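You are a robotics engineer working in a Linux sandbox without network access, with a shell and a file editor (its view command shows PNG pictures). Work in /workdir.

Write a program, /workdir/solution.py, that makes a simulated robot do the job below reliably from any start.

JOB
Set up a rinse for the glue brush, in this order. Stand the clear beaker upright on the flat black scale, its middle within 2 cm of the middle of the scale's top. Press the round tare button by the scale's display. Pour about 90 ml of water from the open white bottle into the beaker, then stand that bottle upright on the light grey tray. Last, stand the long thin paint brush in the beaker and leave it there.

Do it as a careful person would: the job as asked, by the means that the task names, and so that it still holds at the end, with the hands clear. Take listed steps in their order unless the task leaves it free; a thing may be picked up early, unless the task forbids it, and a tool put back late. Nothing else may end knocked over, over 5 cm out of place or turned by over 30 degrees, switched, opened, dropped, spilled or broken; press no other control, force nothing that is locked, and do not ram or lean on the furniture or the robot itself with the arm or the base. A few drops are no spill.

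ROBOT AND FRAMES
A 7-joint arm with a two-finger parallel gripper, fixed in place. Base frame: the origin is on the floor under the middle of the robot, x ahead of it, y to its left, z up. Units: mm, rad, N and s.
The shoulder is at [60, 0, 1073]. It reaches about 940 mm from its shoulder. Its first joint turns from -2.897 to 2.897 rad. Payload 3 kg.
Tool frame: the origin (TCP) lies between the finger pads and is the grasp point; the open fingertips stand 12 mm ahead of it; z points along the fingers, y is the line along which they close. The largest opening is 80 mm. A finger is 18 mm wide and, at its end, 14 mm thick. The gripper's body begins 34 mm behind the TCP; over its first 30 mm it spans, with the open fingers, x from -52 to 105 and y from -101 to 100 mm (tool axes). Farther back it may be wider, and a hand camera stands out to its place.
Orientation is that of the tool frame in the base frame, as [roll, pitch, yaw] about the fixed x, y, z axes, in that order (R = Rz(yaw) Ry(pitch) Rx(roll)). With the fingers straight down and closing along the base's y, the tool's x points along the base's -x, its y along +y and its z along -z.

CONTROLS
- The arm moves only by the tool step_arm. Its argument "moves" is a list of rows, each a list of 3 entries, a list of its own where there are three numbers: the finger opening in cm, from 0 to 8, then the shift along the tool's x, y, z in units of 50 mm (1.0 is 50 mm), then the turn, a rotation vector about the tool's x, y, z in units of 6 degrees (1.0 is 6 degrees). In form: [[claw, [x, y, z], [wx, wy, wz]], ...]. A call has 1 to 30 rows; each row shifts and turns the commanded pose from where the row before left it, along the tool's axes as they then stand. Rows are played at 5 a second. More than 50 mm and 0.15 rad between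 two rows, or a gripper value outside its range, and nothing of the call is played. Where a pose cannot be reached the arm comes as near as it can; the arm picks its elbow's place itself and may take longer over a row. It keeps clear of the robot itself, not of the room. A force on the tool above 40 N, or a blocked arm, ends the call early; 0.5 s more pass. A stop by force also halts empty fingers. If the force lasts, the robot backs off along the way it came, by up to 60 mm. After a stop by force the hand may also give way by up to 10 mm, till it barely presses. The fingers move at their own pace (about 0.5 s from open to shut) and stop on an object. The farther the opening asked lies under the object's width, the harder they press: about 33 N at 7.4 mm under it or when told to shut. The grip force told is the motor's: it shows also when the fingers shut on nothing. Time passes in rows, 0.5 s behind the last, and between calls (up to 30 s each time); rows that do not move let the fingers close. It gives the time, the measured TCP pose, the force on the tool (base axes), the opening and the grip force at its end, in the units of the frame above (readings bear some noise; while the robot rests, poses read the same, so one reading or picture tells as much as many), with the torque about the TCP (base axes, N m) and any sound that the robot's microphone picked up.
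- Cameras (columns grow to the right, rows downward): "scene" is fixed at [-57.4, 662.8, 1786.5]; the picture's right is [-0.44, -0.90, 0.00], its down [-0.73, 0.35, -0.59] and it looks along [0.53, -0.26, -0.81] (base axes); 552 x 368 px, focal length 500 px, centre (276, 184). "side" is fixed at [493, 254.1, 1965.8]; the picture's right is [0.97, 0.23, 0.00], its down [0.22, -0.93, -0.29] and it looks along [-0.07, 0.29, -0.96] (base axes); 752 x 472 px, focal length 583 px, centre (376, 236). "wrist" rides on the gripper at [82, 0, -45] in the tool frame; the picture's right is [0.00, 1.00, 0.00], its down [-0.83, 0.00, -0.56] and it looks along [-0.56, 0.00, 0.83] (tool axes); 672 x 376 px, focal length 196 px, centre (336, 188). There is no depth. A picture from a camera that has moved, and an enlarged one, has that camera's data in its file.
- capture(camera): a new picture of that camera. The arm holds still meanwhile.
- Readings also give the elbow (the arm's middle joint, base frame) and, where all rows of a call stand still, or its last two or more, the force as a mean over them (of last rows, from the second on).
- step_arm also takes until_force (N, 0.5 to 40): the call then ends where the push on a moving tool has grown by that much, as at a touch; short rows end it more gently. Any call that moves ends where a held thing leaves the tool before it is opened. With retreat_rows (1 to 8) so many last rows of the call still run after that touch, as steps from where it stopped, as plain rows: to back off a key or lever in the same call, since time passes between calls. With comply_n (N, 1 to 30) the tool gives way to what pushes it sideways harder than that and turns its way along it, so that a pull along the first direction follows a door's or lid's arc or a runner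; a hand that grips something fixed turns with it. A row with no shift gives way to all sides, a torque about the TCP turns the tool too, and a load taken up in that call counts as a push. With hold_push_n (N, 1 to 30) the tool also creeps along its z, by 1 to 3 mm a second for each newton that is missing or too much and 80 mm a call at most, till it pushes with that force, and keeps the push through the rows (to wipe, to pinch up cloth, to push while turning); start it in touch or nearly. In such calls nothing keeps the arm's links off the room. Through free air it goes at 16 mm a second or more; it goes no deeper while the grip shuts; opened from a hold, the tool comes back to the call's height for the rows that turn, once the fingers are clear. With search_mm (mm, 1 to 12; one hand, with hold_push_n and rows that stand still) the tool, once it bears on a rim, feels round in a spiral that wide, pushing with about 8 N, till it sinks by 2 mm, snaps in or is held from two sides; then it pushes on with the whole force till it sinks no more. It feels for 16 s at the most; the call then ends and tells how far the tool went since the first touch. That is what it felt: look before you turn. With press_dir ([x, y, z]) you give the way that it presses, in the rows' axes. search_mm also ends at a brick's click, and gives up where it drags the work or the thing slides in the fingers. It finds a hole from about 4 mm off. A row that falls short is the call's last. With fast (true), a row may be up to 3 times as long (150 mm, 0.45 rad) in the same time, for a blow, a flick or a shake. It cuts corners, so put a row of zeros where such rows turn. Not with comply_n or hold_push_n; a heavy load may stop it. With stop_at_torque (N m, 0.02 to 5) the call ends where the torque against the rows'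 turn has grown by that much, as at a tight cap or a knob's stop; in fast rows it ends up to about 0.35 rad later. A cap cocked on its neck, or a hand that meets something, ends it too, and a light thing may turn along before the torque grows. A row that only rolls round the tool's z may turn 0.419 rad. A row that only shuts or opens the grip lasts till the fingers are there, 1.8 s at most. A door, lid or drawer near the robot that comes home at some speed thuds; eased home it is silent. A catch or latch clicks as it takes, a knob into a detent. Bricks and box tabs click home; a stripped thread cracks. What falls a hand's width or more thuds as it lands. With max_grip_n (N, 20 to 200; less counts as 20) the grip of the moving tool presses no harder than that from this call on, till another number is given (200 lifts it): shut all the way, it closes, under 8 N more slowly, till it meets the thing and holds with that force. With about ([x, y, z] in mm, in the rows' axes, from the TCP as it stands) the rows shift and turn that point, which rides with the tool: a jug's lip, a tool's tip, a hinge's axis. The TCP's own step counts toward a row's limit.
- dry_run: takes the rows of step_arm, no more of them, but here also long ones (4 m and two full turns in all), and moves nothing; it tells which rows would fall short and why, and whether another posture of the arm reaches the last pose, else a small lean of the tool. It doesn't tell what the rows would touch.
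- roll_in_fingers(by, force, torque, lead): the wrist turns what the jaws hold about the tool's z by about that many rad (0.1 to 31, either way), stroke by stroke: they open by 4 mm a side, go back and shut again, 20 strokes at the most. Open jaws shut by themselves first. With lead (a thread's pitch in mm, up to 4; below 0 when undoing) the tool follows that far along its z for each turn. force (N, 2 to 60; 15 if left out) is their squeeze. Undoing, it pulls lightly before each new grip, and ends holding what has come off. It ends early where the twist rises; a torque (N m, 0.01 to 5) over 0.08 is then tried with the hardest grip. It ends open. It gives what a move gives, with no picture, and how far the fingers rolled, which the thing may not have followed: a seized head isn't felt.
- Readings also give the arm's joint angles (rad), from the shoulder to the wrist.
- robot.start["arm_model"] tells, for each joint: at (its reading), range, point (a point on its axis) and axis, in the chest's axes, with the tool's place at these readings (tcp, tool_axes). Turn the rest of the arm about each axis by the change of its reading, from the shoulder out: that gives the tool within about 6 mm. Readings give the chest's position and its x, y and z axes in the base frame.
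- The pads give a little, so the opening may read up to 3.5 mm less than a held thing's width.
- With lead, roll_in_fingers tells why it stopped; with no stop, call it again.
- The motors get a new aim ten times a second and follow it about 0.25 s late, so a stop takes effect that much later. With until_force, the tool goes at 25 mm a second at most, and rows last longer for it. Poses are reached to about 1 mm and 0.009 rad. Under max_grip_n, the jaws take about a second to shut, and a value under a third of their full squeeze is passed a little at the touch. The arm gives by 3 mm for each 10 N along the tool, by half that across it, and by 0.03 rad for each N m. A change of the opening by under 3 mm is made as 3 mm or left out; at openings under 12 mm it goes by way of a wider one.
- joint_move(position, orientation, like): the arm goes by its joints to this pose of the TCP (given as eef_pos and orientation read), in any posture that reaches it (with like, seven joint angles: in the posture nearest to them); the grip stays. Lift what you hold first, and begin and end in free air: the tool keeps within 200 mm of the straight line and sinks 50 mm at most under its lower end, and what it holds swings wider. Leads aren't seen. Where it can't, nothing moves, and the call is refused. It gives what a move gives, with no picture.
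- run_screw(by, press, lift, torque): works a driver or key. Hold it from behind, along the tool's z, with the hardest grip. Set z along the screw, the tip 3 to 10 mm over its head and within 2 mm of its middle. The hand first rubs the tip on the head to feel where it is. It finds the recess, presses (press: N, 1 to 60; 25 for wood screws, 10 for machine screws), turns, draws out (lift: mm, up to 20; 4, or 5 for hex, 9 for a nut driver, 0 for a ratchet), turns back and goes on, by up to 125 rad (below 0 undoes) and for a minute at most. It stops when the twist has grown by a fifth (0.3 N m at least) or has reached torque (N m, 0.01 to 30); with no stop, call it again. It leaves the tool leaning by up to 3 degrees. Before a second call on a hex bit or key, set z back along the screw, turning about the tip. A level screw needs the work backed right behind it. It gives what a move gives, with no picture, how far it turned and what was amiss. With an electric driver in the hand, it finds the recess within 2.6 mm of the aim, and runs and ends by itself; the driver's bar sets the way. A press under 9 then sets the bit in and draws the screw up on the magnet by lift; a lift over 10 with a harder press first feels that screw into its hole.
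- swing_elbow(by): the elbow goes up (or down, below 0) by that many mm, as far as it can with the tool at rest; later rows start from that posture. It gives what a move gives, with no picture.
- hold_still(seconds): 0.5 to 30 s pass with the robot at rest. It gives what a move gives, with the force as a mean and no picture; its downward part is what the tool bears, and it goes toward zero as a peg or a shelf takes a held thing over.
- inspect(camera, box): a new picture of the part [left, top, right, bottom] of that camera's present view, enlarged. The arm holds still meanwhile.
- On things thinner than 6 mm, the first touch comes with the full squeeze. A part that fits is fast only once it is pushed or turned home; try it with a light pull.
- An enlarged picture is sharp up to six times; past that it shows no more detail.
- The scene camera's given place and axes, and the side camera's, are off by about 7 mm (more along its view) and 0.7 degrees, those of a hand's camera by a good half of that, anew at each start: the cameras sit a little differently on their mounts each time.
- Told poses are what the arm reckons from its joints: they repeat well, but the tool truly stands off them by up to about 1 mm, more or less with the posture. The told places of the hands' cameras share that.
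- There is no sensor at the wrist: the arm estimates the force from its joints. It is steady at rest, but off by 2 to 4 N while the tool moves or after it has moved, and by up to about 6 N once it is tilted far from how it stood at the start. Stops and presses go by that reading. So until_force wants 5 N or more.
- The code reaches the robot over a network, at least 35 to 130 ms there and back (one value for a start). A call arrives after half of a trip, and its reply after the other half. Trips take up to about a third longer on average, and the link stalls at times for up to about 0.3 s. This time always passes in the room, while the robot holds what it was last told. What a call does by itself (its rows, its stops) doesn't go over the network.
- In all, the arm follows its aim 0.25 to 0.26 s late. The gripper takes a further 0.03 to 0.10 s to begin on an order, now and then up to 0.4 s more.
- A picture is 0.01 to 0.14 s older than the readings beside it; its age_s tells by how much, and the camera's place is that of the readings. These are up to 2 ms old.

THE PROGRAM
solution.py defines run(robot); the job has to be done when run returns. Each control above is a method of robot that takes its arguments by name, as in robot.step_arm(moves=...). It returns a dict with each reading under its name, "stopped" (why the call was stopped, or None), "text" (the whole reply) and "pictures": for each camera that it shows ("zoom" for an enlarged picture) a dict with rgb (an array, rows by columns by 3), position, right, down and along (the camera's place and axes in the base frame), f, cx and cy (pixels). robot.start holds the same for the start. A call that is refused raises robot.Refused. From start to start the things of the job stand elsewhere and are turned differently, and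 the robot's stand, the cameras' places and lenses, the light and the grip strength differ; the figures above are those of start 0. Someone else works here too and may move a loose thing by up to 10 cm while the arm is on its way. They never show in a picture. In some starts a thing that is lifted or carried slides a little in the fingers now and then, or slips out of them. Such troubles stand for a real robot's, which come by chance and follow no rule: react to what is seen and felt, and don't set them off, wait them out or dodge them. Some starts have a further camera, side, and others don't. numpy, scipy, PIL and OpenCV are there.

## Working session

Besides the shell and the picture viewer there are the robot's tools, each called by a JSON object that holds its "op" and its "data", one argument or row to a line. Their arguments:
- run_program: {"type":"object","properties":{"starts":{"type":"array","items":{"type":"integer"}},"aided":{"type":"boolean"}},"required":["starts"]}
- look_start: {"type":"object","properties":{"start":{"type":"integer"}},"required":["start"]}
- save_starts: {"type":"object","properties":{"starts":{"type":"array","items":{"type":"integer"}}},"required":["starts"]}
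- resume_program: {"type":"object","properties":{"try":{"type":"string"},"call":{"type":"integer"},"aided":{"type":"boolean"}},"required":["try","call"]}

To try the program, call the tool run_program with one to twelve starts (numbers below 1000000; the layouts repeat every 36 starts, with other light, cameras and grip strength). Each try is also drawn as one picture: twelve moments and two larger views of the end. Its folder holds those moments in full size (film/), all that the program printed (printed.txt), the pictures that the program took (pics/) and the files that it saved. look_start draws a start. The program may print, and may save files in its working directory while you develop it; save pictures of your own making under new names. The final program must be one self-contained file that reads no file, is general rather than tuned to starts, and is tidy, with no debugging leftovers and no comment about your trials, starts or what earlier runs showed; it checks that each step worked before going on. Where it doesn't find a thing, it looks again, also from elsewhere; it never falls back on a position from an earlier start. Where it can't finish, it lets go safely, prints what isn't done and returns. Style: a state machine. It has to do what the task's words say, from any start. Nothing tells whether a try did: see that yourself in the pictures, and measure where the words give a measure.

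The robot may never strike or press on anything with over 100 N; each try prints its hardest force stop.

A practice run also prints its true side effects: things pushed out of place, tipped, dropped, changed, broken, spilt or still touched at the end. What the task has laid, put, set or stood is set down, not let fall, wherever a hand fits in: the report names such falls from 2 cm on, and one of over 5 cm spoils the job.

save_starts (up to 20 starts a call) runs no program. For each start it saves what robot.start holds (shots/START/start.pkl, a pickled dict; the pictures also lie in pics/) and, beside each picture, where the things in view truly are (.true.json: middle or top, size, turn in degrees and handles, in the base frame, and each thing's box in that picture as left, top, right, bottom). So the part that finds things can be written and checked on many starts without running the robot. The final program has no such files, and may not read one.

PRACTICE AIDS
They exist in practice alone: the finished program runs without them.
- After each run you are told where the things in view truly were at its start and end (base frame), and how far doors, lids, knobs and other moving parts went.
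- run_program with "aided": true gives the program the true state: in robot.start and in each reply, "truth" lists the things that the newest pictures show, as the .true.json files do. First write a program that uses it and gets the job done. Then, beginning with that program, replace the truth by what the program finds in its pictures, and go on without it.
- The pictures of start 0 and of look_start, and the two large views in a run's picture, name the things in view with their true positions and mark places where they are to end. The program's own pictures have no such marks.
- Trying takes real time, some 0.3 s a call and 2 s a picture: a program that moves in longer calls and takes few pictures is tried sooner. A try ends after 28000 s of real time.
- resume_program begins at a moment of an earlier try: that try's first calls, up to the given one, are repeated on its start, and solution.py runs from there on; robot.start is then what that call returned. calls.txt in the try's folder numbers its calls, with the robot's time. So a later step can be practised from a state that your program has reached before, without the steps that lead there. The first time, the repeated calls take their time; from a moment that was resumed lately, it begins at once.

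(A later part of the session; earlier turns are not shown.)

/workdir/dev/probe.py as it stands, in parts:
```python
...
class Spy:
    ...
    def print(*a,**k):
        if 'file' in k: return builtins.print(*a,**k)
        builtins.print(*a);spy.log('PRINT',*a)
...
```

{"op": "run_program", "data": {
  "starts": [256361,510769,984106,338231,440423,875090,90749,585108,376306,722047,828414,204395]
}}

```text
start 256361: the program ran to its end; ended at 326 s after 297 calls; force stops 0; side effects: none; picture: runs/032_start256361/film.png
truly, at the start (base frame, mm): beaker middle [542.0, 547.0, 938.0], turned 106.0 degrees; bench scale middle [596.0, 364.0, 909.0], turned -59.0 degrees; bench scale tare button middle [551.0, 272.0, 919.0], slid to -0.0 (shut 0.0, open 2.0); rinse water bottle middle [270.0, 387.0, 974.0], turned -106.0 degrees; parts tray middle [317.0, 568.0, 905.0], turned 33.0 degrees; small paint brush middle [119.0, 611.0, 905.0], turned 59.0 degrees; lid middle [516.0, 163.0, 908.0], turned -45.0 degrees
truly, at the end (base frame, mm): beaker middle [596.0, 363.0, 956.0], turned 76.0 degrees; bench scale middle [596.0, 364.0, 909.0], turned -59.0 degrees; bench scale tare button middle [551.0, 272.0, 919.0], slid to -0.0 (shut 0.0, open 2.0); rinse water bottle middle [318.0, 566.0, 981.0], turned -76.0 degrees; parts tray middle [317.0, 568.0, 905.0], turned 33.0 degrees; small paint brush middle [563.0, 379.0, 1018.0], turned -24.0 degrees; lid middle [516.0, 163.0, 908.0], turned -45.0 degrees; purple start button middle [587.0, 643.0, 1015.0], slid to -0.0 (shut 0.0, open 3.0); cure time dial middle [523.0, 707.0, 1019.0], turned to 0.0 degrees (shut 0.0, open 110.0); curing drawer middle [548.0, 668.0, 927.0], slid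 to 0.0 (shut 0.0, open 115.0)
truly, parts that move: bench scale tare button slides from 0 (shut) to 2 (open) mm: -0 at the start, -0 to 1.5 on the way, -0 at the end; purple start button slides from 0 (shut) to 3 (open) mm: -0 at the start, -0 to -0 on the way, -0 at the end; cure time dial turns from 0 (shut) to 110 (open) degrees: 0 at the start, 0 to 0 on the way, 0 at the end; curing drawer slides from 0 (shut) to 115 (open) mm: 0 at the start, 0 to 0 on the way, 0 at the end; red emergency stop button slides from 0 (shut) to 6 (open) mm: 0 at the start, 0 to 0 on the way, 0 at the end; main switch turns from 0 (shut) to 90 (open) degrees: 90 at the start, 90 to 90 on the way, 90 at the end; conveyor switch turns from 0 (shut) to 70 (open) degrees: 0 at the start, 0 to 0 on the way, 0 at the end; blue reset button slides from 0 (shut) to 3 (open) mm: -0 at the start, -0 to -0 on the way, -0 at the end
poured 91.4 g
take_brush: the brush isn't where it was
all done

start 510769: the program ran to its end; ended at 323 s after 306 calls; force stops 0; side effects: none; picture: runs/032_start510769/film.png
truly, at the start (base frame, mm): beaker middle [437.0, 286.0, 938.0], turned 18.0 degrees; bench scale middle [667.0, 343.0, 909.0], turned -12.0 degrees; bench scale tare button middle [703.0, 248.0, 919.0], slid to -0.0 (shut 0.0, open 2.0); rinse water bottle middle [499.0, 200.0, 974.0], turned 9.0 degrees; parts tray middle [335.0, 530.0, 905.0], turned 96.0 degrees; small paint brush middle [58.0, 614.0, 905.0], turned 150.0 degrees; lid middle [551.0, 127.0, 908.0], turned -45.0 degrees
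truly, at the end (base frame, mm): beaker middle [667.0, 344.0, 956.0], turned 38.0 degrees; bench scale middle [667.0, 343.0, 909.0], turned -12.0 degrees; bench scale tare button middle [703.0, 248.0, 919.0], slid to -0.0 (shut 0.0, open 2.0); rinse water bottle middle [333.0, 531.0, 981.0], turned 79.0 degrees; parts tray middle [335.0, 530.0, 905.0], turned 96.0 degrees; small paint brush middle [690.0, 317.0, 1018.0], turned 130.0 degrees; lid middle [551.0, 127.0, 908.0], turned -45.0 degrees; purple start button middle [622.0, 608.0, 1015.0], slid to -0.0 (shut 0.0, open 3.0); cure time dial middle [558.0, 672.0, 1019.0], turned to 0.0 degrees (shut 0.0, open 110.0); curing drawer middle [583.0, 633.0, 927.0], slid to 0.0 (shut 0.0, open 115.0)
truly, parts that move: bench scale tare button slides from 0 (shut) to 2 (open) mm: -0 at the start, -0 to 1.5 on the way, -0 at the end; purple start button slides from 0 (shut) to 3 (open) mm: -0 at the start, -0 to -0 on the way, -0 at the end; cure time dial turns from 0 (shut) to 110 (open) degrees: 0 at the start, 0 to 0 on the way, 0 at the end; curing drawer slides from 0 (shut) to 115 (open) mm: 0 at the start, 0 to 0 on the way, 0 at the end; red emergency stop button slides from 0 (shut) to 6 (open) mm: 0 at the start, 0 to 0 on the way, 0 at the end; main switch turns from 0 (shut) to 90 (open) degrees: 90 at the start, 90 to 90 on the way, 90 at the end; conveyor switch turns from 0 (shut) to 70 (open) degrees: 0 at the start, 0 to 0 on the way, 0 at the end; blue reset button slides from 0 (shut) to 3 (open) mm: -0 at the start, -0 to -0 on the way, -0 at the end
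poured 88.0 g
all done

start 984106: the program ran to its end; ended at 310 s after 302 calls; force stops 0; side effects: none; picture: runs/032_start984106/film.png
truly, at the start (base frame, mm): beaker middle [541.0, 408.0, 938.0], turned 100.0 degrees; bench scale middle [692.0, 245.0, 909.0], turned 1.0 degrees; bench scale tare button middle [749.0, 160.0, 919.0], slid to -0.0 (shut 0.0, open 2.0); rinse water bottle middle [407.0, 298.0, 974.0], turned 179.0 degrees; parts tray middle [305.0, 409.0, 905.0], turned 30.0 degrees; small paint brush middle [117.0, 565.0, 905.0], turned -41.0 degrees
truly, at the end (base frame, mm): beaker middle [695.0, 243.0, 956.0], turned 71.0 degrees; bench scale middle [692.0, 245.0, 909.0], turned 1.0 degrees; bench scale tare button middle [749.0, 160.0, 919.0], slid to -0.0 (shut 0.0, open 2.0); rinse water bottle middle [305.0, 408.0, 981.0], turned 69.0 degrees; parts tray middle [305.0, 409.0, 905.0], turned 30.0 degrees; small paint brush middle [676.0, 274.0, 1018.0], turned -59.0 degrees; lid middle [587.0, 92.0, 908.0], turned -45.0 degrees; purple start button middle [658.0, 573.0, 1015.0], slid to -0.0 (shut 0.0, open 3.0)
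truly, parts that move: bench scale tare button slides from 0 (shut) to 2 (open) mm: -0 at the start, -0 to 1.5 on the way, -0 at the end; purple start button slides from 0 (shut) to 3 (open) mm: -0 at the start, -0 to -0 on the way, -0 at the end; cure time dial turns from 0 (shut) to 110 (open) degrees: 0 at the start, 0 to 0 on the way, 0 at the end; red emergency stop button slides from 0 (shut) to 6 (open) mm: 0 at the start, 0 to 0 on the way, 0 at the end; main switch turns from 0 (shut) to 90 (open) degrees: 90 at the start, 90 to 90 on the way, 90 at the end; curing drawer slides from 0 (shut) to 115 (open) mm: 0 at the start, 0 to 0 on the way, 0 at the end; conveyor switch turns from 0 (shut) to 70 (open) degrees: 0 at the start, 0 to 0 on the way, 0 at the end; blue reset button slides from 0 (shut) to 3 (open) mm: -0 at the start, -0 to -0 on the way, -0 at the end
poured 90.3 g
all done

start 338231: the program ran to its end; ended at 339 s after 307 calls; force stops 0; side effects: none; picture: runs/032_start338231/film.png
truly, at the start (base frame, mm): beaker middle [459.0, 395.0, 938.0], turned -138.0 degrees; bench scale middle [713.0, 295.0, 909.0], turned -43.0 degrees; bench scale tare button middle [694.0, 195.0, 919.0], slid to -0.0 (shut 0.0, open 2.0); rinse water bottle middle [497.0, 209.0, 974.0], turned -145.0 degrees; parts tray middle [162.0, 451.0, 905.0], turned 45.0 degrees; small paint brush middle [-2.0, 571.0, 905.0], turned 101.0 degrees; lid middle [516.0, 92.0, 908.0], turned -45.0 degrees
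truly, at the end (base frame, mm): beaker middle [715.0, 294.0, 956.0], turned -168.0 degrees; bench scale middle [713.0, 295.0, 909.0], turned -43.0 degrees; bench scale tare button middle [694.0, 195.0, 919.0], slid to -0.0 (shut 0.0, open 2.0); rinse water bottle middle [163.0, 450.0, 981.0], turned -105.0 degrees; parts tray middle [162.0, 451.0, 905.0], turned 45.0 degrees; small paint brush middle [698.0, 326.0, 1018.0], turned -63.0 degrees; lid middle [516.0, 92.0, 908.0], turned -45.0 degrees; purple start button middle [587.0, 573.0, 1015.0], slid to -0.0 (shut 0.0, open 3.0); cure time dial middle [523.0, 637.0, 1019.0], turned to 0.0 degrees (shut 0.0, open 110.0)
truly, parts that move: bench scale tare button slides from 0 (shut) to 2 (open) mm: -0 at the start, -0 to 1.5 on the way, -0 at the end; purple start button slides from 0 (shut) to 3 (open) mm: -0 at the start, -0 to -0 on the way, -0 at the end; cure time dial turns from 0 (shut) to 110 (open) degrees: 0 at the start, 0 to 0 on the way, 0 at the end; curing drawer slides from 0 (shut) to 115 (open) mm: 0 at the start, 0 to 0 on the way, 0 at the end; red emergency stop button slides from 0 (shut) to 6 (open) mm: 0 at the start, 0 to 0 on the way, 0 at the end; main switch turns from 0 (shut) to 90 (open) degrees: 90 at the start, 90 to 90 on the way, 90 at the end; conveyor switch turns from 0 (shut) to 70 (open) degrees: 0 at the start, 0 to 0 on the way, 0 at the end; blue reset button slides from 0 (shut) to 3 (open) mm: -0 at the start, -0 to -0 on the way, -0 at the end
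take_beaker: the beaker isn't where it was
poured 92.5 g
all done

start 440423: the program ran to its end; ended at 309 s after 291 calls; force stops 0; side effects: none; picture: runs/032_start440423/film.png
truly, at the start (base frame, mm): beaker middle [414.0, 560.0, 938.0], turned -146.0 degrees; bench scale middle [677.0, 244.0, 909.0], turned -27.0 degrees; bench scale tare button middle [687.0, 142.0, 919.0], slid to -0.0 (shut 0.0, open 2.0); rinse water bottle middle [374.0, 349.0, 974.0], turned -80.0 degrees; parts tray middle [124.0, 486.0, 905.0], turned 99.0 degrees; small paint brush middle [240.0, 514.0, 905.0], turned 133.0 degrees; red emergency stop button middle [285.0, 631.0, 965.0], slid to 0.0 (shut 0.0, open 6.0); main switch middle [334.0, 666.0, 954.0], turned to 90.0 degrees (shut 0.0, open 90.0); blue reset button middle [232.0, 692.0, 950.0], slid to -0.0 (shut 0.0, open 3.0); conveyor switch middle [291.0, 709.0, 954.0], turned to 0.0 degrees (shut 0.0, open 70.0); black camera button middle [197.0, 727.0, 950.0], slid to -0.0 (shut 0.0, open 3.0); cure time dial middle [523.0, 636.0, 1019.0], turned to 0.0 degrees (shut 0.0, open 110.0); transfer switch middle [249.0, 751.0, 954.0], turned to 0.0 degrees (shut 0.0, open 70.0); white gauge button middle [161.0, 762.0, 950.0], slid to -0.0 (shut 0.0, open 3.0)
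truly, at the end (base frame, mm): beaker middle [678.0, 243.0, 956.0], turned 164.0 degrees; bench scale middle [677.0, 244.0, 909.0], turned -27.0 degrees; bench scale tare button middle [687.0, 142.0, 919.0], slid to -0.0 (shut 0.0, open 2.0); rinse water bottle middle [121.0, 486.0, 981.0], turned -19.0 degrees; parts tray middle [124.0, 486.0, 905.0], turned 99.0 degrees; small paint brush middle [705.0, 219.0, 1018.0], turned 139.0 degrees; lid middle [516.0, 92.0, 908.0], turned -45.0 degrees; purple start button middle [587.0, 573.0, 1015.0], slid to -0.0 (shut 0.0, open 3.0)
truly, parts that move: bench scale tare button slides from 0 (shut) to 2 (open) mm: -0 at the start, -0 to 1.4 on the way, -0 at the end; red emergency stop button slides from 0 (shut) to 6 (open) mm: 0 at the start, 0 to 0 on the way, 0 at the end; main switch turns from 0 (shut) to 90 (open) degrees: 90 at the start, 90 to 90 on the way, 90 at the end; blue reset button slides from 0 (shut) to 3 (open) mm: -0 at the start, -0 to -0 on the way, -0 at the end; conveyor switch turns from 0 (shut) to 70 (open) degrees: 0 at the start, 0 to 0 on the way, 0 at the end; black camera button slides from 0 (shut) to 3 (open) mm: -0 at the start, -0 to -0 on the way, -0 at the end; cure time dial turns from 0 (shut) to 110 (open) degrees: 0 at the start, 0 to 0 on the way, 0 at the end; transfer switch turns from 0 (shut) to 70 (open) degrees: 0 at the start, 0 to 0 on the way, 0 at the end
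poured 90.5 g
all done

start 875090: the program ran to its end; ended at 330 s after 299 calls; force stops 0; side effects: none; picture: runs/032_start875090/film.png
truly, at the start (base frame, mm): beaker middle [456.0, 465.0, 938.0], turned -37.0 degrees; bench scale middle [663.0, 409.0, 909.0], turned -63.0 degrees; bench scale tare button middle [612.0, 321.0, 919.0], slid to -0.0 (shut 0.0, open 2.0); rinse water bottle middle [396.0, 219.0, 974.0], turned 86.0 degrees; parts tray middle [241.0, 642.0, 905.0], turned 133.0 degrees; small paint brush middle [202.0, 438.0, 905.0], turned -52.0 degrees; red emergency stop button middle [320.0, 667.0, 965.0], slid to 0.0 (shut 0.0, open 6.0)
truly, at the end (base frame, mm): beaker middle [664.0, 407.0, 956.0], turned 162.0 degrees; bench scale middle [663.0, 409.0, 909.0], turned -63.0 degrees; bench scale tare button middle [612.0, 321.0, 919.0], slid to -0.0 (shut 0.0, open 2.0); rinse water bottle middle [242.0, 642.0, 981.0], turned -174.0 degrees; parts tray middle [241.0, 642.0, 905.0], turned 133.0 degrees; small paint brush middle [648.0, 438.0, 1018.0], turned -61.0 degrees; purple start button middle [622.0, 608.0, 1015.0], slid to -0.0 (shut 0.0, open 3.0); lid middle [552.0, 127.0, 908.0], turned -45.0 degrees; cure time dial middle [559.0, 672.0, 1019.0], turned to 0.0 degrees (shut 0.0, open 110.0); curing drawer middle [584.0, 633.0, 927.0], slid to 0.0 (shut 0.0, open 115.0)
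truly, parts that move: bench scale tare button slides from 0 (shut) to 2 (open) mm: -0 at the start, -0 to 1.5 on the way, -0 at the end; red emergency stop button slides from 0 (shut) to 6 (open) mm: 0 at the start, 0 to 0 on the way, 0 at the end; purple start button slides from 0 (shut) to 3 (open) mm: -0 at the start, -0 to -0 on the way, -0 at the end; cure time dial turns from 0 (shut) to 110 (open) degrees: 0 at the start, 0 to 0 on the way, 0 at the end; curing drawer slides from 0 (shut) to 115 (open) mm: 0 at the start, 0 to 0 on the way, 0 at the end; main switch turns from 0 (shut) to 90 (open) degrees: 90 at the start, 90 to 90 on the way, 90 at the end; blue reset button slides from 0 (shut) to 3 (open) mm: -0 at the start, -0 to -0 on the way, -0 at the end; conveyor switch turns from 0 (shut) to 70 (open) degrees: 0 at the start, 0 to 0 on the way, 0 at the end
place_beaker: the beaker has slipped
poured 91.0 g
all done

start 90749: the program ran to its end; ended at 328 s after 298 calls; force stops 0; side effects: none; picture: runs/032_start90749/film.png
truly, at the start (base frame, mm): beaker middle [384.0, 322.0, 938.0], turned -144.0 degrees; bench scale middle [650.0, 333.0, 909.0], turned 4.0 degrees; bench scale tare button middle [710.0, 251.0, 919.0], slid to -0.0 (shut 0.0, open 2.0); rinse water bottle middle [445.0, 218.0, 974.0], turned -158.0 degrees; parts tray middle [228.0, 564.0, 905.0], turned -116.0 degrees; small paint brush middle [283.0, 433.0, 905.0], turned -149.0 degrees; lid middle [516.0, 163.0, 908.0], turned -45.0 degrees
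truly, at the end (base frame, mm): beaker middle [651.0, 333.0, 956.0], turned -114.0 degrees; bench scale middle [650.0, 333.0, 909.0], turned 4.0 degrees; bench scale tare button middle [710.0, 251.0, 919.0], slid to -0.0 (shut 0.0, open 2.0); rinse water bottle middle [229.0, 563.0, 981.0], turned 82.0 degrees; parts tray middle [228.0, 564.0, 905.0], turned -116.0 degrees; small paint brush middle [639.0, 367.0, 1018.0], turned -69.0 degrees; lid middle [516.0, 163.0, 908.0], turned -45.0 degrees; purple start button middle [587.0, 643.0, 1015.0], slid to -0.0 (shut 0.0, open 3.0)
truly, parts that move: bench scale tare button slides from 0 (shut) to 2 (open) mm: -0 at the start, -0 to 1.5 on the way, -0 at the end; purple start button slides from 0 (shut) to 3 (open) mm: -0 at the start, -0 to -0 on the way, -0 at the end; cure time dial turns from 0 (shut) to 110 (open) degrees: 0 at the start, 0 to 0 on the way, 0 at the end; curing drawer slides from 0 (shut) to 115 (open) mm: 0 at the start, 0 to 0 on the way, 0 at the end; red emergency stop button slides from 0 (shut) to 6 (open) mm: 0 at the start, 0 to 0 on the way, 0 at the end; main switch turns from 0 (shut) to 90 (open) degrees: 90 at the start, 90 to 90 on the way, 90 at the end; conveyor switch turns from 0 (shut) to 70 (open) degrees: 0 at the start, 0 to 0 on the way, 0 at the end; blue reset button slides from 0 (shut) to 3 (open) mm: -0 at the start, -0 to -0 on the way, -0 at the end
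poured 91.4 g
all done

start 585108: the program ran to its end; ended at 310 s after 276 calls; force stops 0; side effects: none; picture: runs/032_start585108/film.png
truly, at the start (base frame, mm): beaker middle [431.0, 719.0, 938.0], turned 135.0 degrees; bench scale middle [652.0, 418.0, 909.0], turned -32.0 degrees; bench scale tare button middle [653.0, 316.0, 919.0], slid to -0.0 (shut 0.0, open 2.0); rinse water bottle middle [469.0, 296.0, 974.0], turned 128.0 degrees; parts tray middle [349.0, 581.0, 905.0], turned 124.0 degrees; small paint brush middle [303.0, 404.0, 905.0], turned 148.0 degrees
truly, at the end (base frame, mm): beaker middle [653.0, 416.0, 956.0], turned 85.0 degrees; bench scale middle [652.0, 418.0, 909.0], turned -32.0 degrees; bench scale tare button middle [653.0, 316.0, 919.0], slid to -0.0 (shut 0.0, open 2.0); rinse water bottle middle [348.0, 580.0, 981.0], turned 168.0 degrees; parts tray middle [349.0, 581.0, 905.0], turned 124.0 degrees; small paint brush middle [678.0, 390.0, 1018.0], turned 133.0 degrees; lid middle [551.0, 198.0, 908.0], turned -45.0 degrees; purple start button middle [622.0, 679.0, 1015.0], slid to -0.0 (shut 0.0, open 3.0)
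truly, parts that move: bench scale tare button slides from 0 (shut) to 2 (open) mm: -0 at the start, -0 to 1.5 on the way, -0 at the end; purple start button slides from 0 (shut) to 3 (open) mm: -0 at the start, -0 to -0 on the way, -0 at the end; cure time dial turns from 0 (shut) to 110 (open) degrees: 0 at the start, 0 to 0 on the way, 0 at the end; curing drawer slides from 0 (shut) to 115 (open) mm: 0 at the start, 0 to 0 on the way, 0 at the end; red emergency stop button slides from 0 (shut) to 6 (open) mm: 0 at the start, 0 to 0 on the way, 0 at the end; main switch turns from 0 (shut) to 90 (open) degrees: 90 at the start, 90 to 90 on the way, 90 at the end; blue reset button slides from 0 (shut) to 3 (open) mm: -0 at the start, -0 to -0 on the way, -0 at the end; conveyor switch turns from 0 (shut) to 70 (open) degrees: 0 at the start, 0 to 0 on the way, 0 at the end
poured 90.4 g
all done

start 376306: the program ran to its end; ended at 343 s after 311 calls; force stops 0; side effects: none; picture: runs/032_start376306/film.png
truly, at the start (base frame, mm): beaker middle [578.0, 447.0, 938.0], turned -30.0 degrees; bench scale middle [739.0, 301.0, 909.0], turned -68.0 degrees; bench scale tare button middle [680.0, 217.0, 919.0], slid to -0.0 (shut 0.0, open 2.0); rinse water bottle middle [243.0, 366.0, 974.0], turned 173.0 degrees; parts tray middle [359.0, 499.0, 905.0], turned 94.0 degrees; small paint brush middle [199.0, 609.0, 905.0], turned 7.0 degrees; lid middle [587.0, 92.0, 908.0], turned -45.0 degrees
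truly, at the end (base frame, mm): beaker middle [739.0, 301.0, 956.0], turned -49.0 degrees; bench scale middle [739.0, 301.0, 909.0], turned -68.0 degrees; bench scale tare button middle [680.0, 217.0, 919.0], slid to -0.0 (shut 0.0, open 2.0); rinse water bottle middle [359.0, 498.0, 981.0], turned 45.0 degrees; parts tray middle [359.0, 499.0, 905.0], turned 94.0 degrees; small paint brush middle [730.0, 335.0, 1018.0], turned -75.0 degrees; lid middle [587.0, 92.0, 908.0], turned -45.0 degrees; purple start button middle [658.0, 573.0, 1015.0], slid to -0.0 (shut 0.0, open 3.0); cure time dial middle [594.0, 636.0, 1019.0], turned to 0.0 degrees (shut 0.0, open 110.0)
truly, parts that move: bench scale tare button slides from 0 (shut) to 2 (open) mm: -0 at the start, -0 to 1.5 on the way, -0 at the end; purple start button slides from 0 (shut) to 3 (open) mm: -0 at the start, -0 to -0 on the way, -0 at the end; cure time dial turns from 0 (shut) to 110 (open) degrees: 0 at the start, 0 to 0 on the way, 0 at the end; curing drawer slides from 0 (shut) to 115 (open) mm: 0 at the start, 0 to 0 on the way, 0 at the end; red emergency stop button slides from 0 (shut) to 6 (open) mm: 0 at the start, 0 to 0 on the way, 0 at the end; main switch turns from 0 (shut) to 90 (open) degrees: 90 at the start, 90 to 90 on the way, 90 at the end; conveyor switch turns from 0 (shut) to 70 (open) degrees: 0 at the start, 0 to 0 on the way, 0 at the end; blue reset button slides from 0 (shut) to 3 (open) mm: -0 at the start, -0 to -0 on the way, -0 at the end
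take_beaker: the beaker isn't where it was
poured 90.0 g
all done

start 722047: the program ran to its end; ended at 282 s after 269 calls; force stops 0; side effects: none; picture: runs/032_start722047/film.png
truly, at the start (base frame, mm): beaker middle [390.0, 583.0, 938.0], turned 60.0 degrees; bench scale middle [640.0, 371.0, 909.0], turned -66.0 degrees; bench scale tare button middle [583.0, 286.0, 919.0], slid to -0.0 (shut 0.0, open 2.0); rinse water bottle middle [390.0, 262.0, 974.0], turned -139.0 degrees; parts tray middle [316.0, 480.0, 905.0], turned -15.0 degrees; small paint brush middle [155.0, 448.0, 905.0], turned 120.0 degrees; lid middle [516.0, 163.0, 908.0], turned -45.0 degrees; red emergency stop button middle [285.0, 702.0, 965.0], slid to 0.0 (shut 0.0, open 6.0); purple start button middle [587.0, 643.0, 1015.0], slid to -0.0 (shut 0.0, open 3.0)
truly, at the end (base frame, mm): beaker middle [641.0, 372.0, 956.0], turned 10.0 degrees; bench scale middle [640.0, 371.0, 909.0], turned -66.0 degrees; bench scale tare button middle [583.0, 286.0, 919.0], slid to -0.0 (shut 0.0, open 2.0); rinse water bottle middle [316.0, 479.0, 981.0], turned -89.0 degrees; parts tray middle [316.0, 480.0, 905.0], turned -15.0 degrees; small paint brush middle [668.0, 348.0, 1018.0], turned 138.0 degrees; lid middle [516.0, 163.0, 908.0], turned -45.0 degrees; purple start button middle [587.0, 643.0, 1015.0], slid to -0.0 (shut 0.0, open 3.0); cure time dial middle [523.0, 707.0, 1019.0], turned to 0.0 degrees (shut 0.0, open 110.0)
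truly, parts that move: bench scale tare button slides from 0 (shut) to 2 (open) mm: -0 at the start, -0 to 1.5 on the way, -0 at the end; red emergency stop button slides from 0 (shut) to 6 (open) mm: 0 at the start, 0 to 0 on the way, 0 at the end; purple start button slides from 0 (shut) to 3 (open) mm: -0 at the start, -0 to -0 on the way, -0 at the end; cure time dial turns from 0 (shut) to 110 (open) degrees: 0 at the start, 0 to 0 on the way, 0 at the end; curing drawer slides from 0 (shut) to 115 (open) mm: 0 at the start, 0 to 0 on the way, 0 at the end; main switch turns from 0 (shut) to 90 (open) degrees: 90 at the start, 90 to 90 on the way, 90 at the end; conveyor switch turns from 0 (shut) to 70 (open) degrees: 0 at the start, 0 to 0 on the way, 0 at the end; blue reset button slides from 0 (shut) to 3 (open) mm: -0 at the start, -0 to -0 on the way, -0 at the end
poured 90.7 g
all done

start 828414: the program ran to its end; ended at 290 s after 287 calls; force stops 0; side effects: none; picture: runs/032_start828414/film.png
truly, at the start (base frame, mm): beaker middle [414.0, 537.0, 938.0], turned 35.0 degrees; bench scale middle [683.0, 310.0, 909.0], turned -53.0 degrees; bench scale tare button middle [647.0, 214.0, 919.0], slid to -0.0 (shut 0.0, open 2.0); rinse water bottle middle [389.0, 163.0, 974.0], turned 17.0 degrees; parts tray middle [245.0, 404.0, 905.0], turned -73.0 degrees; small paint brush middle [79.0, 602.0, 905.0], turned -124.0 degrees
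truly, at the end (base frame, mm): beaker middle [683.0, 311.0, 956.0], turned -4.0 degrees; bench scale middle [683.0, 310.0, 909.0], turned -53.0 degrees; bench scale tare button middle [647.0, 214.0, 919.0], slid to -0.0 (shut 0.0, open 2.0); rinse water bottle middle [245.0, 405.0, 981.0], turned 80.0 degrees; parts tray middle [245.0, 404.0, 905.0], turned -73.0 degrees; small paint brush middle [688.0, 276.0, 1018.0], turned 99.0 degrees; lid middle [516.0, 92.0, 908.0], turned -45.0 degrees; purple start button middle [587.0, 573.0, 1015.0], slid to -0.0 (shut 0.0, open 3.0); cure time dial middle [523.0, 636.0, 1019.0], turned to 0.0 degrees (shut 0.0, open 110.0); curing drawer middle [548.0, 598.0, 927.0], slid to 0.0 (shut 0.0, open 115.0)
truly, parts that move: bench scale tare button slides from 0 (shut) to 2 (open) mm: -0 at the start, -0 to 1.6 on the way, -0 at the end; purple start button slides from 0 (shut) to 3 (open) mm: -0 at the start, -0 to -0 on the way, -0 at the end; cure time dial turns from 0 (shut) to 110 (open) degrees: 0 at the start, 0 to 0 on the way, 0 at the end; curing drawer slides from 0 (shut) to 115 (open) mm: 0 at the start, 0 to 0 on the way, 0 at the end; red emergency stop button slides from 0 (shut) to 6 (open) mm: 0 at the start, 0 to 0 on the way, 0 at the end; main switch turns from 0 (shut) to 90 (open) degrees: 90 at the start, 90 to 90 on the way, 90 at the end; conveyor switch turns from 0 (shut) to 70 (open) degrees: 0 at the start, 0 to 0 on the way, 0 at the end; blue reset button slides from 0 (shut) to 3 (open) mm: -0 at the start, -0 to -0 on the way, -0 at the end
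poured 90.9 g
all done

start 204395: the program ran to its end; ended at 339 s after 322 calls; force stops 0; side effects: none; picture: runs/032_start204395/film.png
truly, at the start (base frame, mm): beaker middle [441.0, 581.0, 938.0], turned -71.0 degrees; bench scale middle [764.0, 255.0, 909.0], turned -50.0 degrees; bench scale tare button middle [734.0, 157.0, 919.0], slid to -0.0 (shut 0.0, open 2.0); rinse water bottle middle [426.0, 263.0, 974.0], turned 44.0 degrees; parts tray middle [238.0, 658.0, 905.0], turned 15.0 degrees; small paint brush middle [339.0, 469.0, 905.0], turned -43.0 degrees; lid middle [622.0, 127.0, 908.0], turned -45.0 degrees
truly, at the end (base frame, mm): beaker middle [764.0, 253.0, 956.0], turned -140.0 degrees; bench scale middle [764.0, 255.0, 909.0], turned -50.0 degrees; bench scale tare button middle [734.0, 157.0, 919.0], slid to -0.0 (shut 0.0, open 2.0); rinse water bottle middle [236.0, 659.0, 981.0], turned 57.0 degrees; parts tray middle [238.0, 658.0, 905.0], turned 15.0 degrees; small paint brush middle [751.0, 286.0, 1018.0], turned -69.0 degrees; lid middle [622.0, 127.0, 908.0], turned -45.0 degrees
truly, parts that move: bench scale tare button slides from 0 (shut) to 2 (open) mm: -0 at the start, -0 to 1.5 on the way, -0 at the end; purple start button slides from 0 (shut) to 3 (open) mm: -0 at the start, -0 to -0 on the way, -0 at the end; cure time dial turns from 0 (shut) to 110 (open) degrees: 0 at the start, 0 to 0 on the way, 0 at the end; red emergency stop button slides from 0 (shut) to 6 (open) mm: 0 at the start, 0 to 0 on the way, 0 at the end; main switch turns from 0 (shut) to 90 (open) degrees: 90 at the start, 90 to 90 on the way, 90 at the end; blue reset button slides from 0 (shut) to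 3 (open) mm: -0 at the start, -0 to -0 on the way, -0 at the end; conveyor switch turns from 0 (shut) to 70 (open) degrees: 0 at the start, 0 to 0 on the way, 0 at the end; curing drawer slides from 0 (shut) to 115 (open) mm: 0 at the start, 0 to 0 on the way, 0 at the end
poured 91.3 g
all done
```

```bash
cd /workdir; ls runs/032_start875090 runs/032_start875090/film; cat runs/032_start875090/printed.txt; sed -n 15,60p runs/032_start875090/calls.txt | cut -c1-170; python - <<'EOF'
import glob
from PIL import Image,ImageDraw
ims=[]
for d in sorted(glob.glob('/workdir/runs/032_start*')):
    f=sorted(glob.glob(d+'/film/11_*.png'))[0];im=Image.open(f).convert('RGB');im=im.resize((520,int(520*im.height/im.width)))
    ImageDraw.Draw(im).text((4,4),d.split('start')[1],fill=(255,0,0));ims.append(im)
w,h=ims[0].size;S=Image.new('RGB',(w*4,h*3))
for i,im in enumerate(ims): S.paste(im,(i%4*w,i//4*h))
S.save('/workdir/dev/out.png');print(S.size)
EOF
```

```text
runs/032_start875090:
calls.txt
film
film.png
pics
printed.txt
solution.py

runs/032_start875090/film:
00_0s.png
01_27s.png
02_65s.png
03_87s.png
04_106s.png
05_129s.png
06_152s.png
07_179s.png
08_210s.png
09_250s.png
10_294s.png
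11_330s.png
place_beaker: the beaker has slipped
poured 91.0 g
all done
15 24.6 s capture
16 27.1 s joint_move
17 28.1 s step_arm
18 28.2 s capture
19 52.6 s joint_move
20 53.6 s step_arm
21 53.7 s capture
22 55.5 s step_arm
23 55.5 s capture
24 59.0 s step_arm
25 59.1 s capture
26 62.1 s step_arm
27 62.2 s capture
28 63.7 s step_arm
29 65.0 s step_arm
30 65.1 s capture
31 66.7 s hold_still
32 67.2 s step_arm
33 68.6 s step_arm
34 70.4 s step_arm
35 72.0 s step_arm
36 73.2 s joint_move
37 74.2 s step_arm
38 74.3 s capture
39 76.7 s joint_move
40 77.6 s step_arm
41 77.8 s capture
42 80.1 s joint_move
43 81.1 s step_arm
44 81.2 s capture
45 87.4 s joint_move
46 88.4 s step_arm
47 88.5 s capture
48 90.3 s step_arm
49 90.4 s capture
50 94.5 s step_arm
51 94.6 s capture
52 98.0 s step_arm
53 98.1 s capture
54 100.7 s step_arm
55 102.0 s step_arm
56 102.1 s capture
57 103.5 s step_arm
58 103.6 s capture
59 105.0 s step_arm
60 105.1 s capture
(2080, 975)
```

View /workdir/dev/out.png

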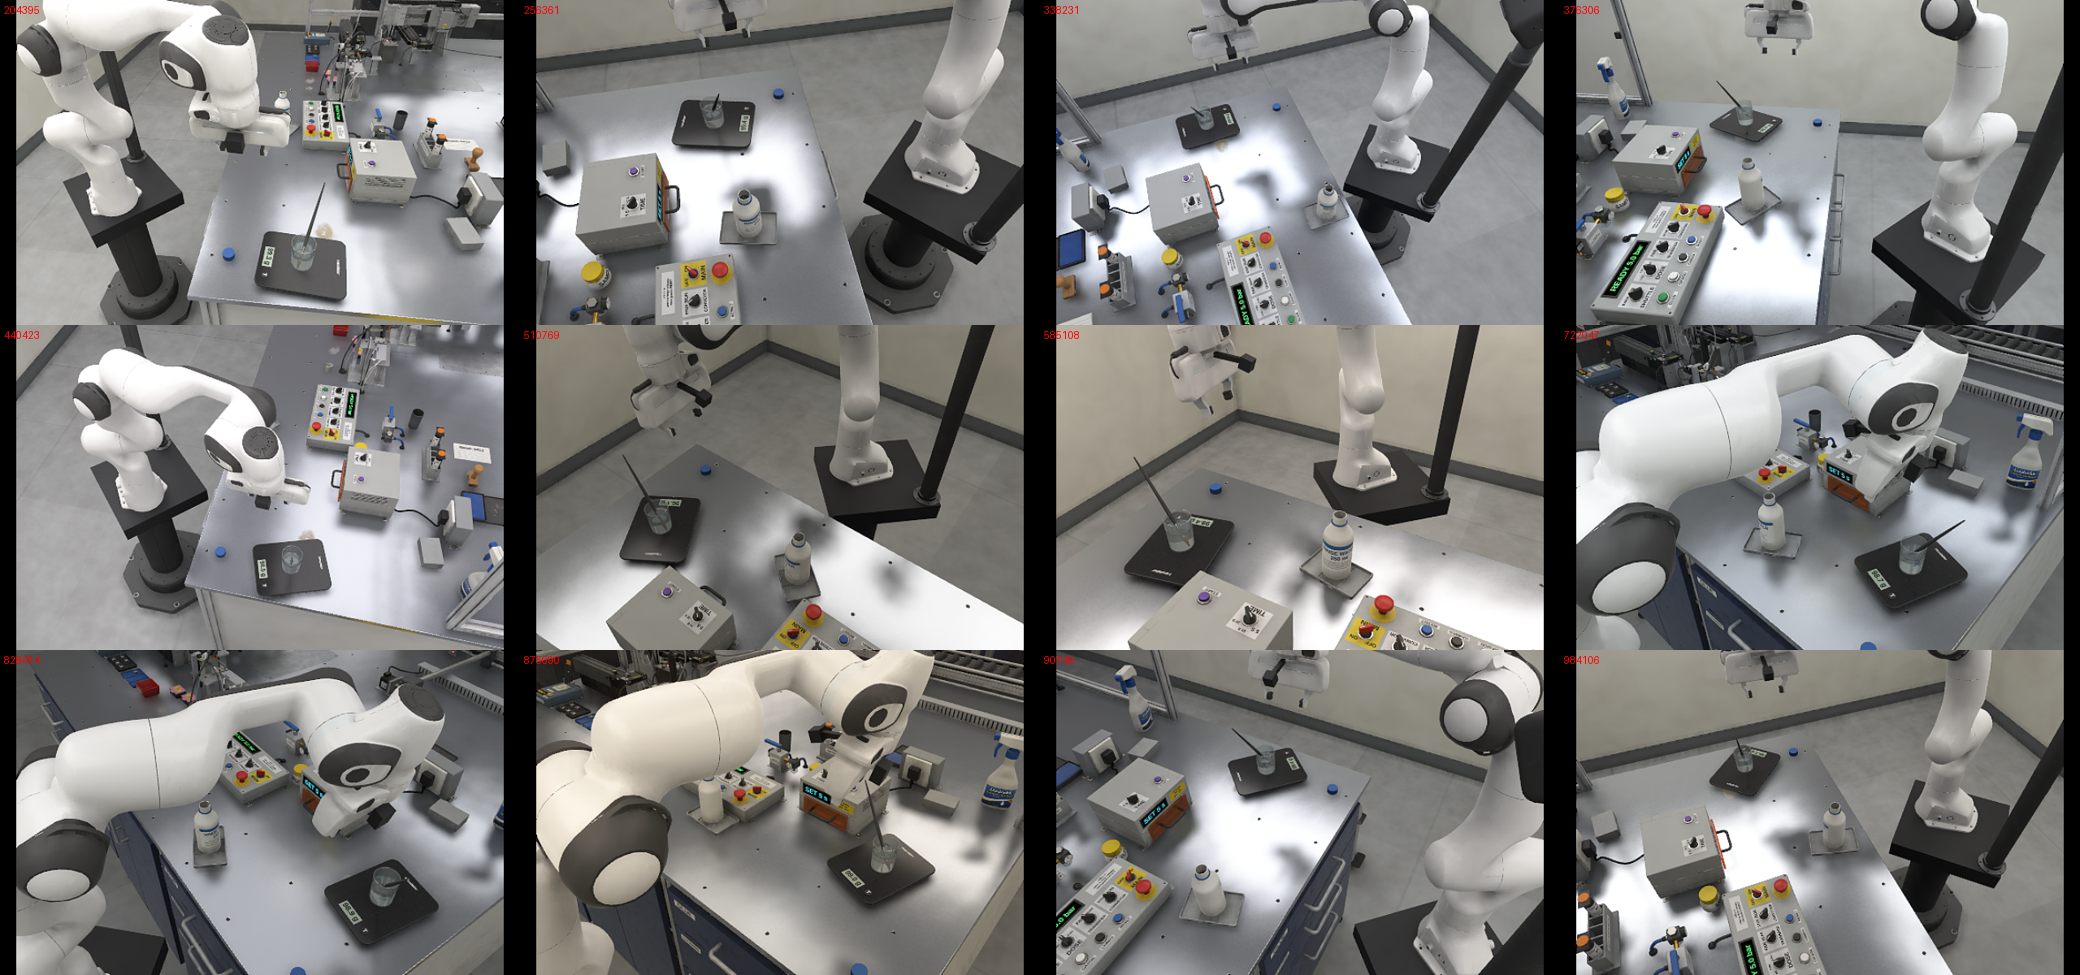

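View /workdir/runs/032_start875090/film.png

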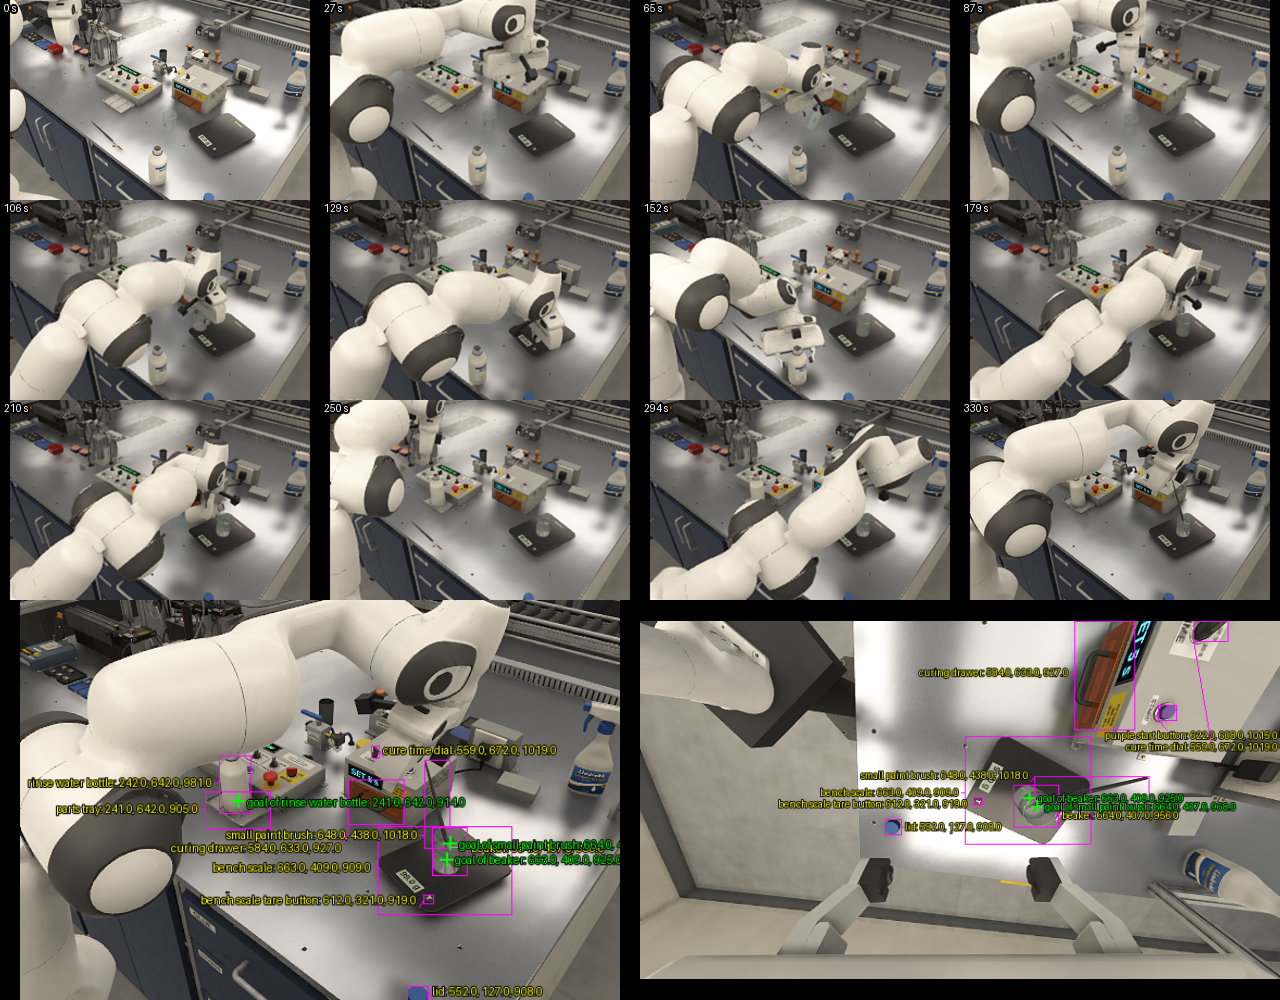

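```bash
cd /workdir; python - <<'EOF'
import glob,random
from PIL import Image
ims=[Image.open(sorted(glob.glob(f'runs/032_start{s}/film/{k}_*.png'))[0]).convert('RGB').resize((600,375)) for k in('00','11') for s in(204395,440423,338231)]
S=Image.new('RGB',(1800,750))
for i,im in enumerate(ims): S.paste(im,(i%3*600,i//3*375))
S.save('dev/out.png')
used={352902,157848,543484,822064,219655,69656,49291,386364,552472,353869,483621,199299,256361,510769,984106,338231,440423,875090,90749,585108,376306,722047,828414,204395}
lay={u%36 for u in used};out=[]
while len(out)<12:
    n=random.SystemRandom().randrange(1000,1000000)
    if n%36 not in lay: lay.add(n%36);out.append(n)
print(out,[n%36 for n in out])
EOF
cmp solution.py dev/final_b.py
```

```text
[679994, 234164, 670341, 475965, 513063, 756233, 682402, 16285, 664431, 922190, 585294, 838556] [26, 20, 21, 9, 27, 17, 22, 13, 15, 14, 6, 8]
```

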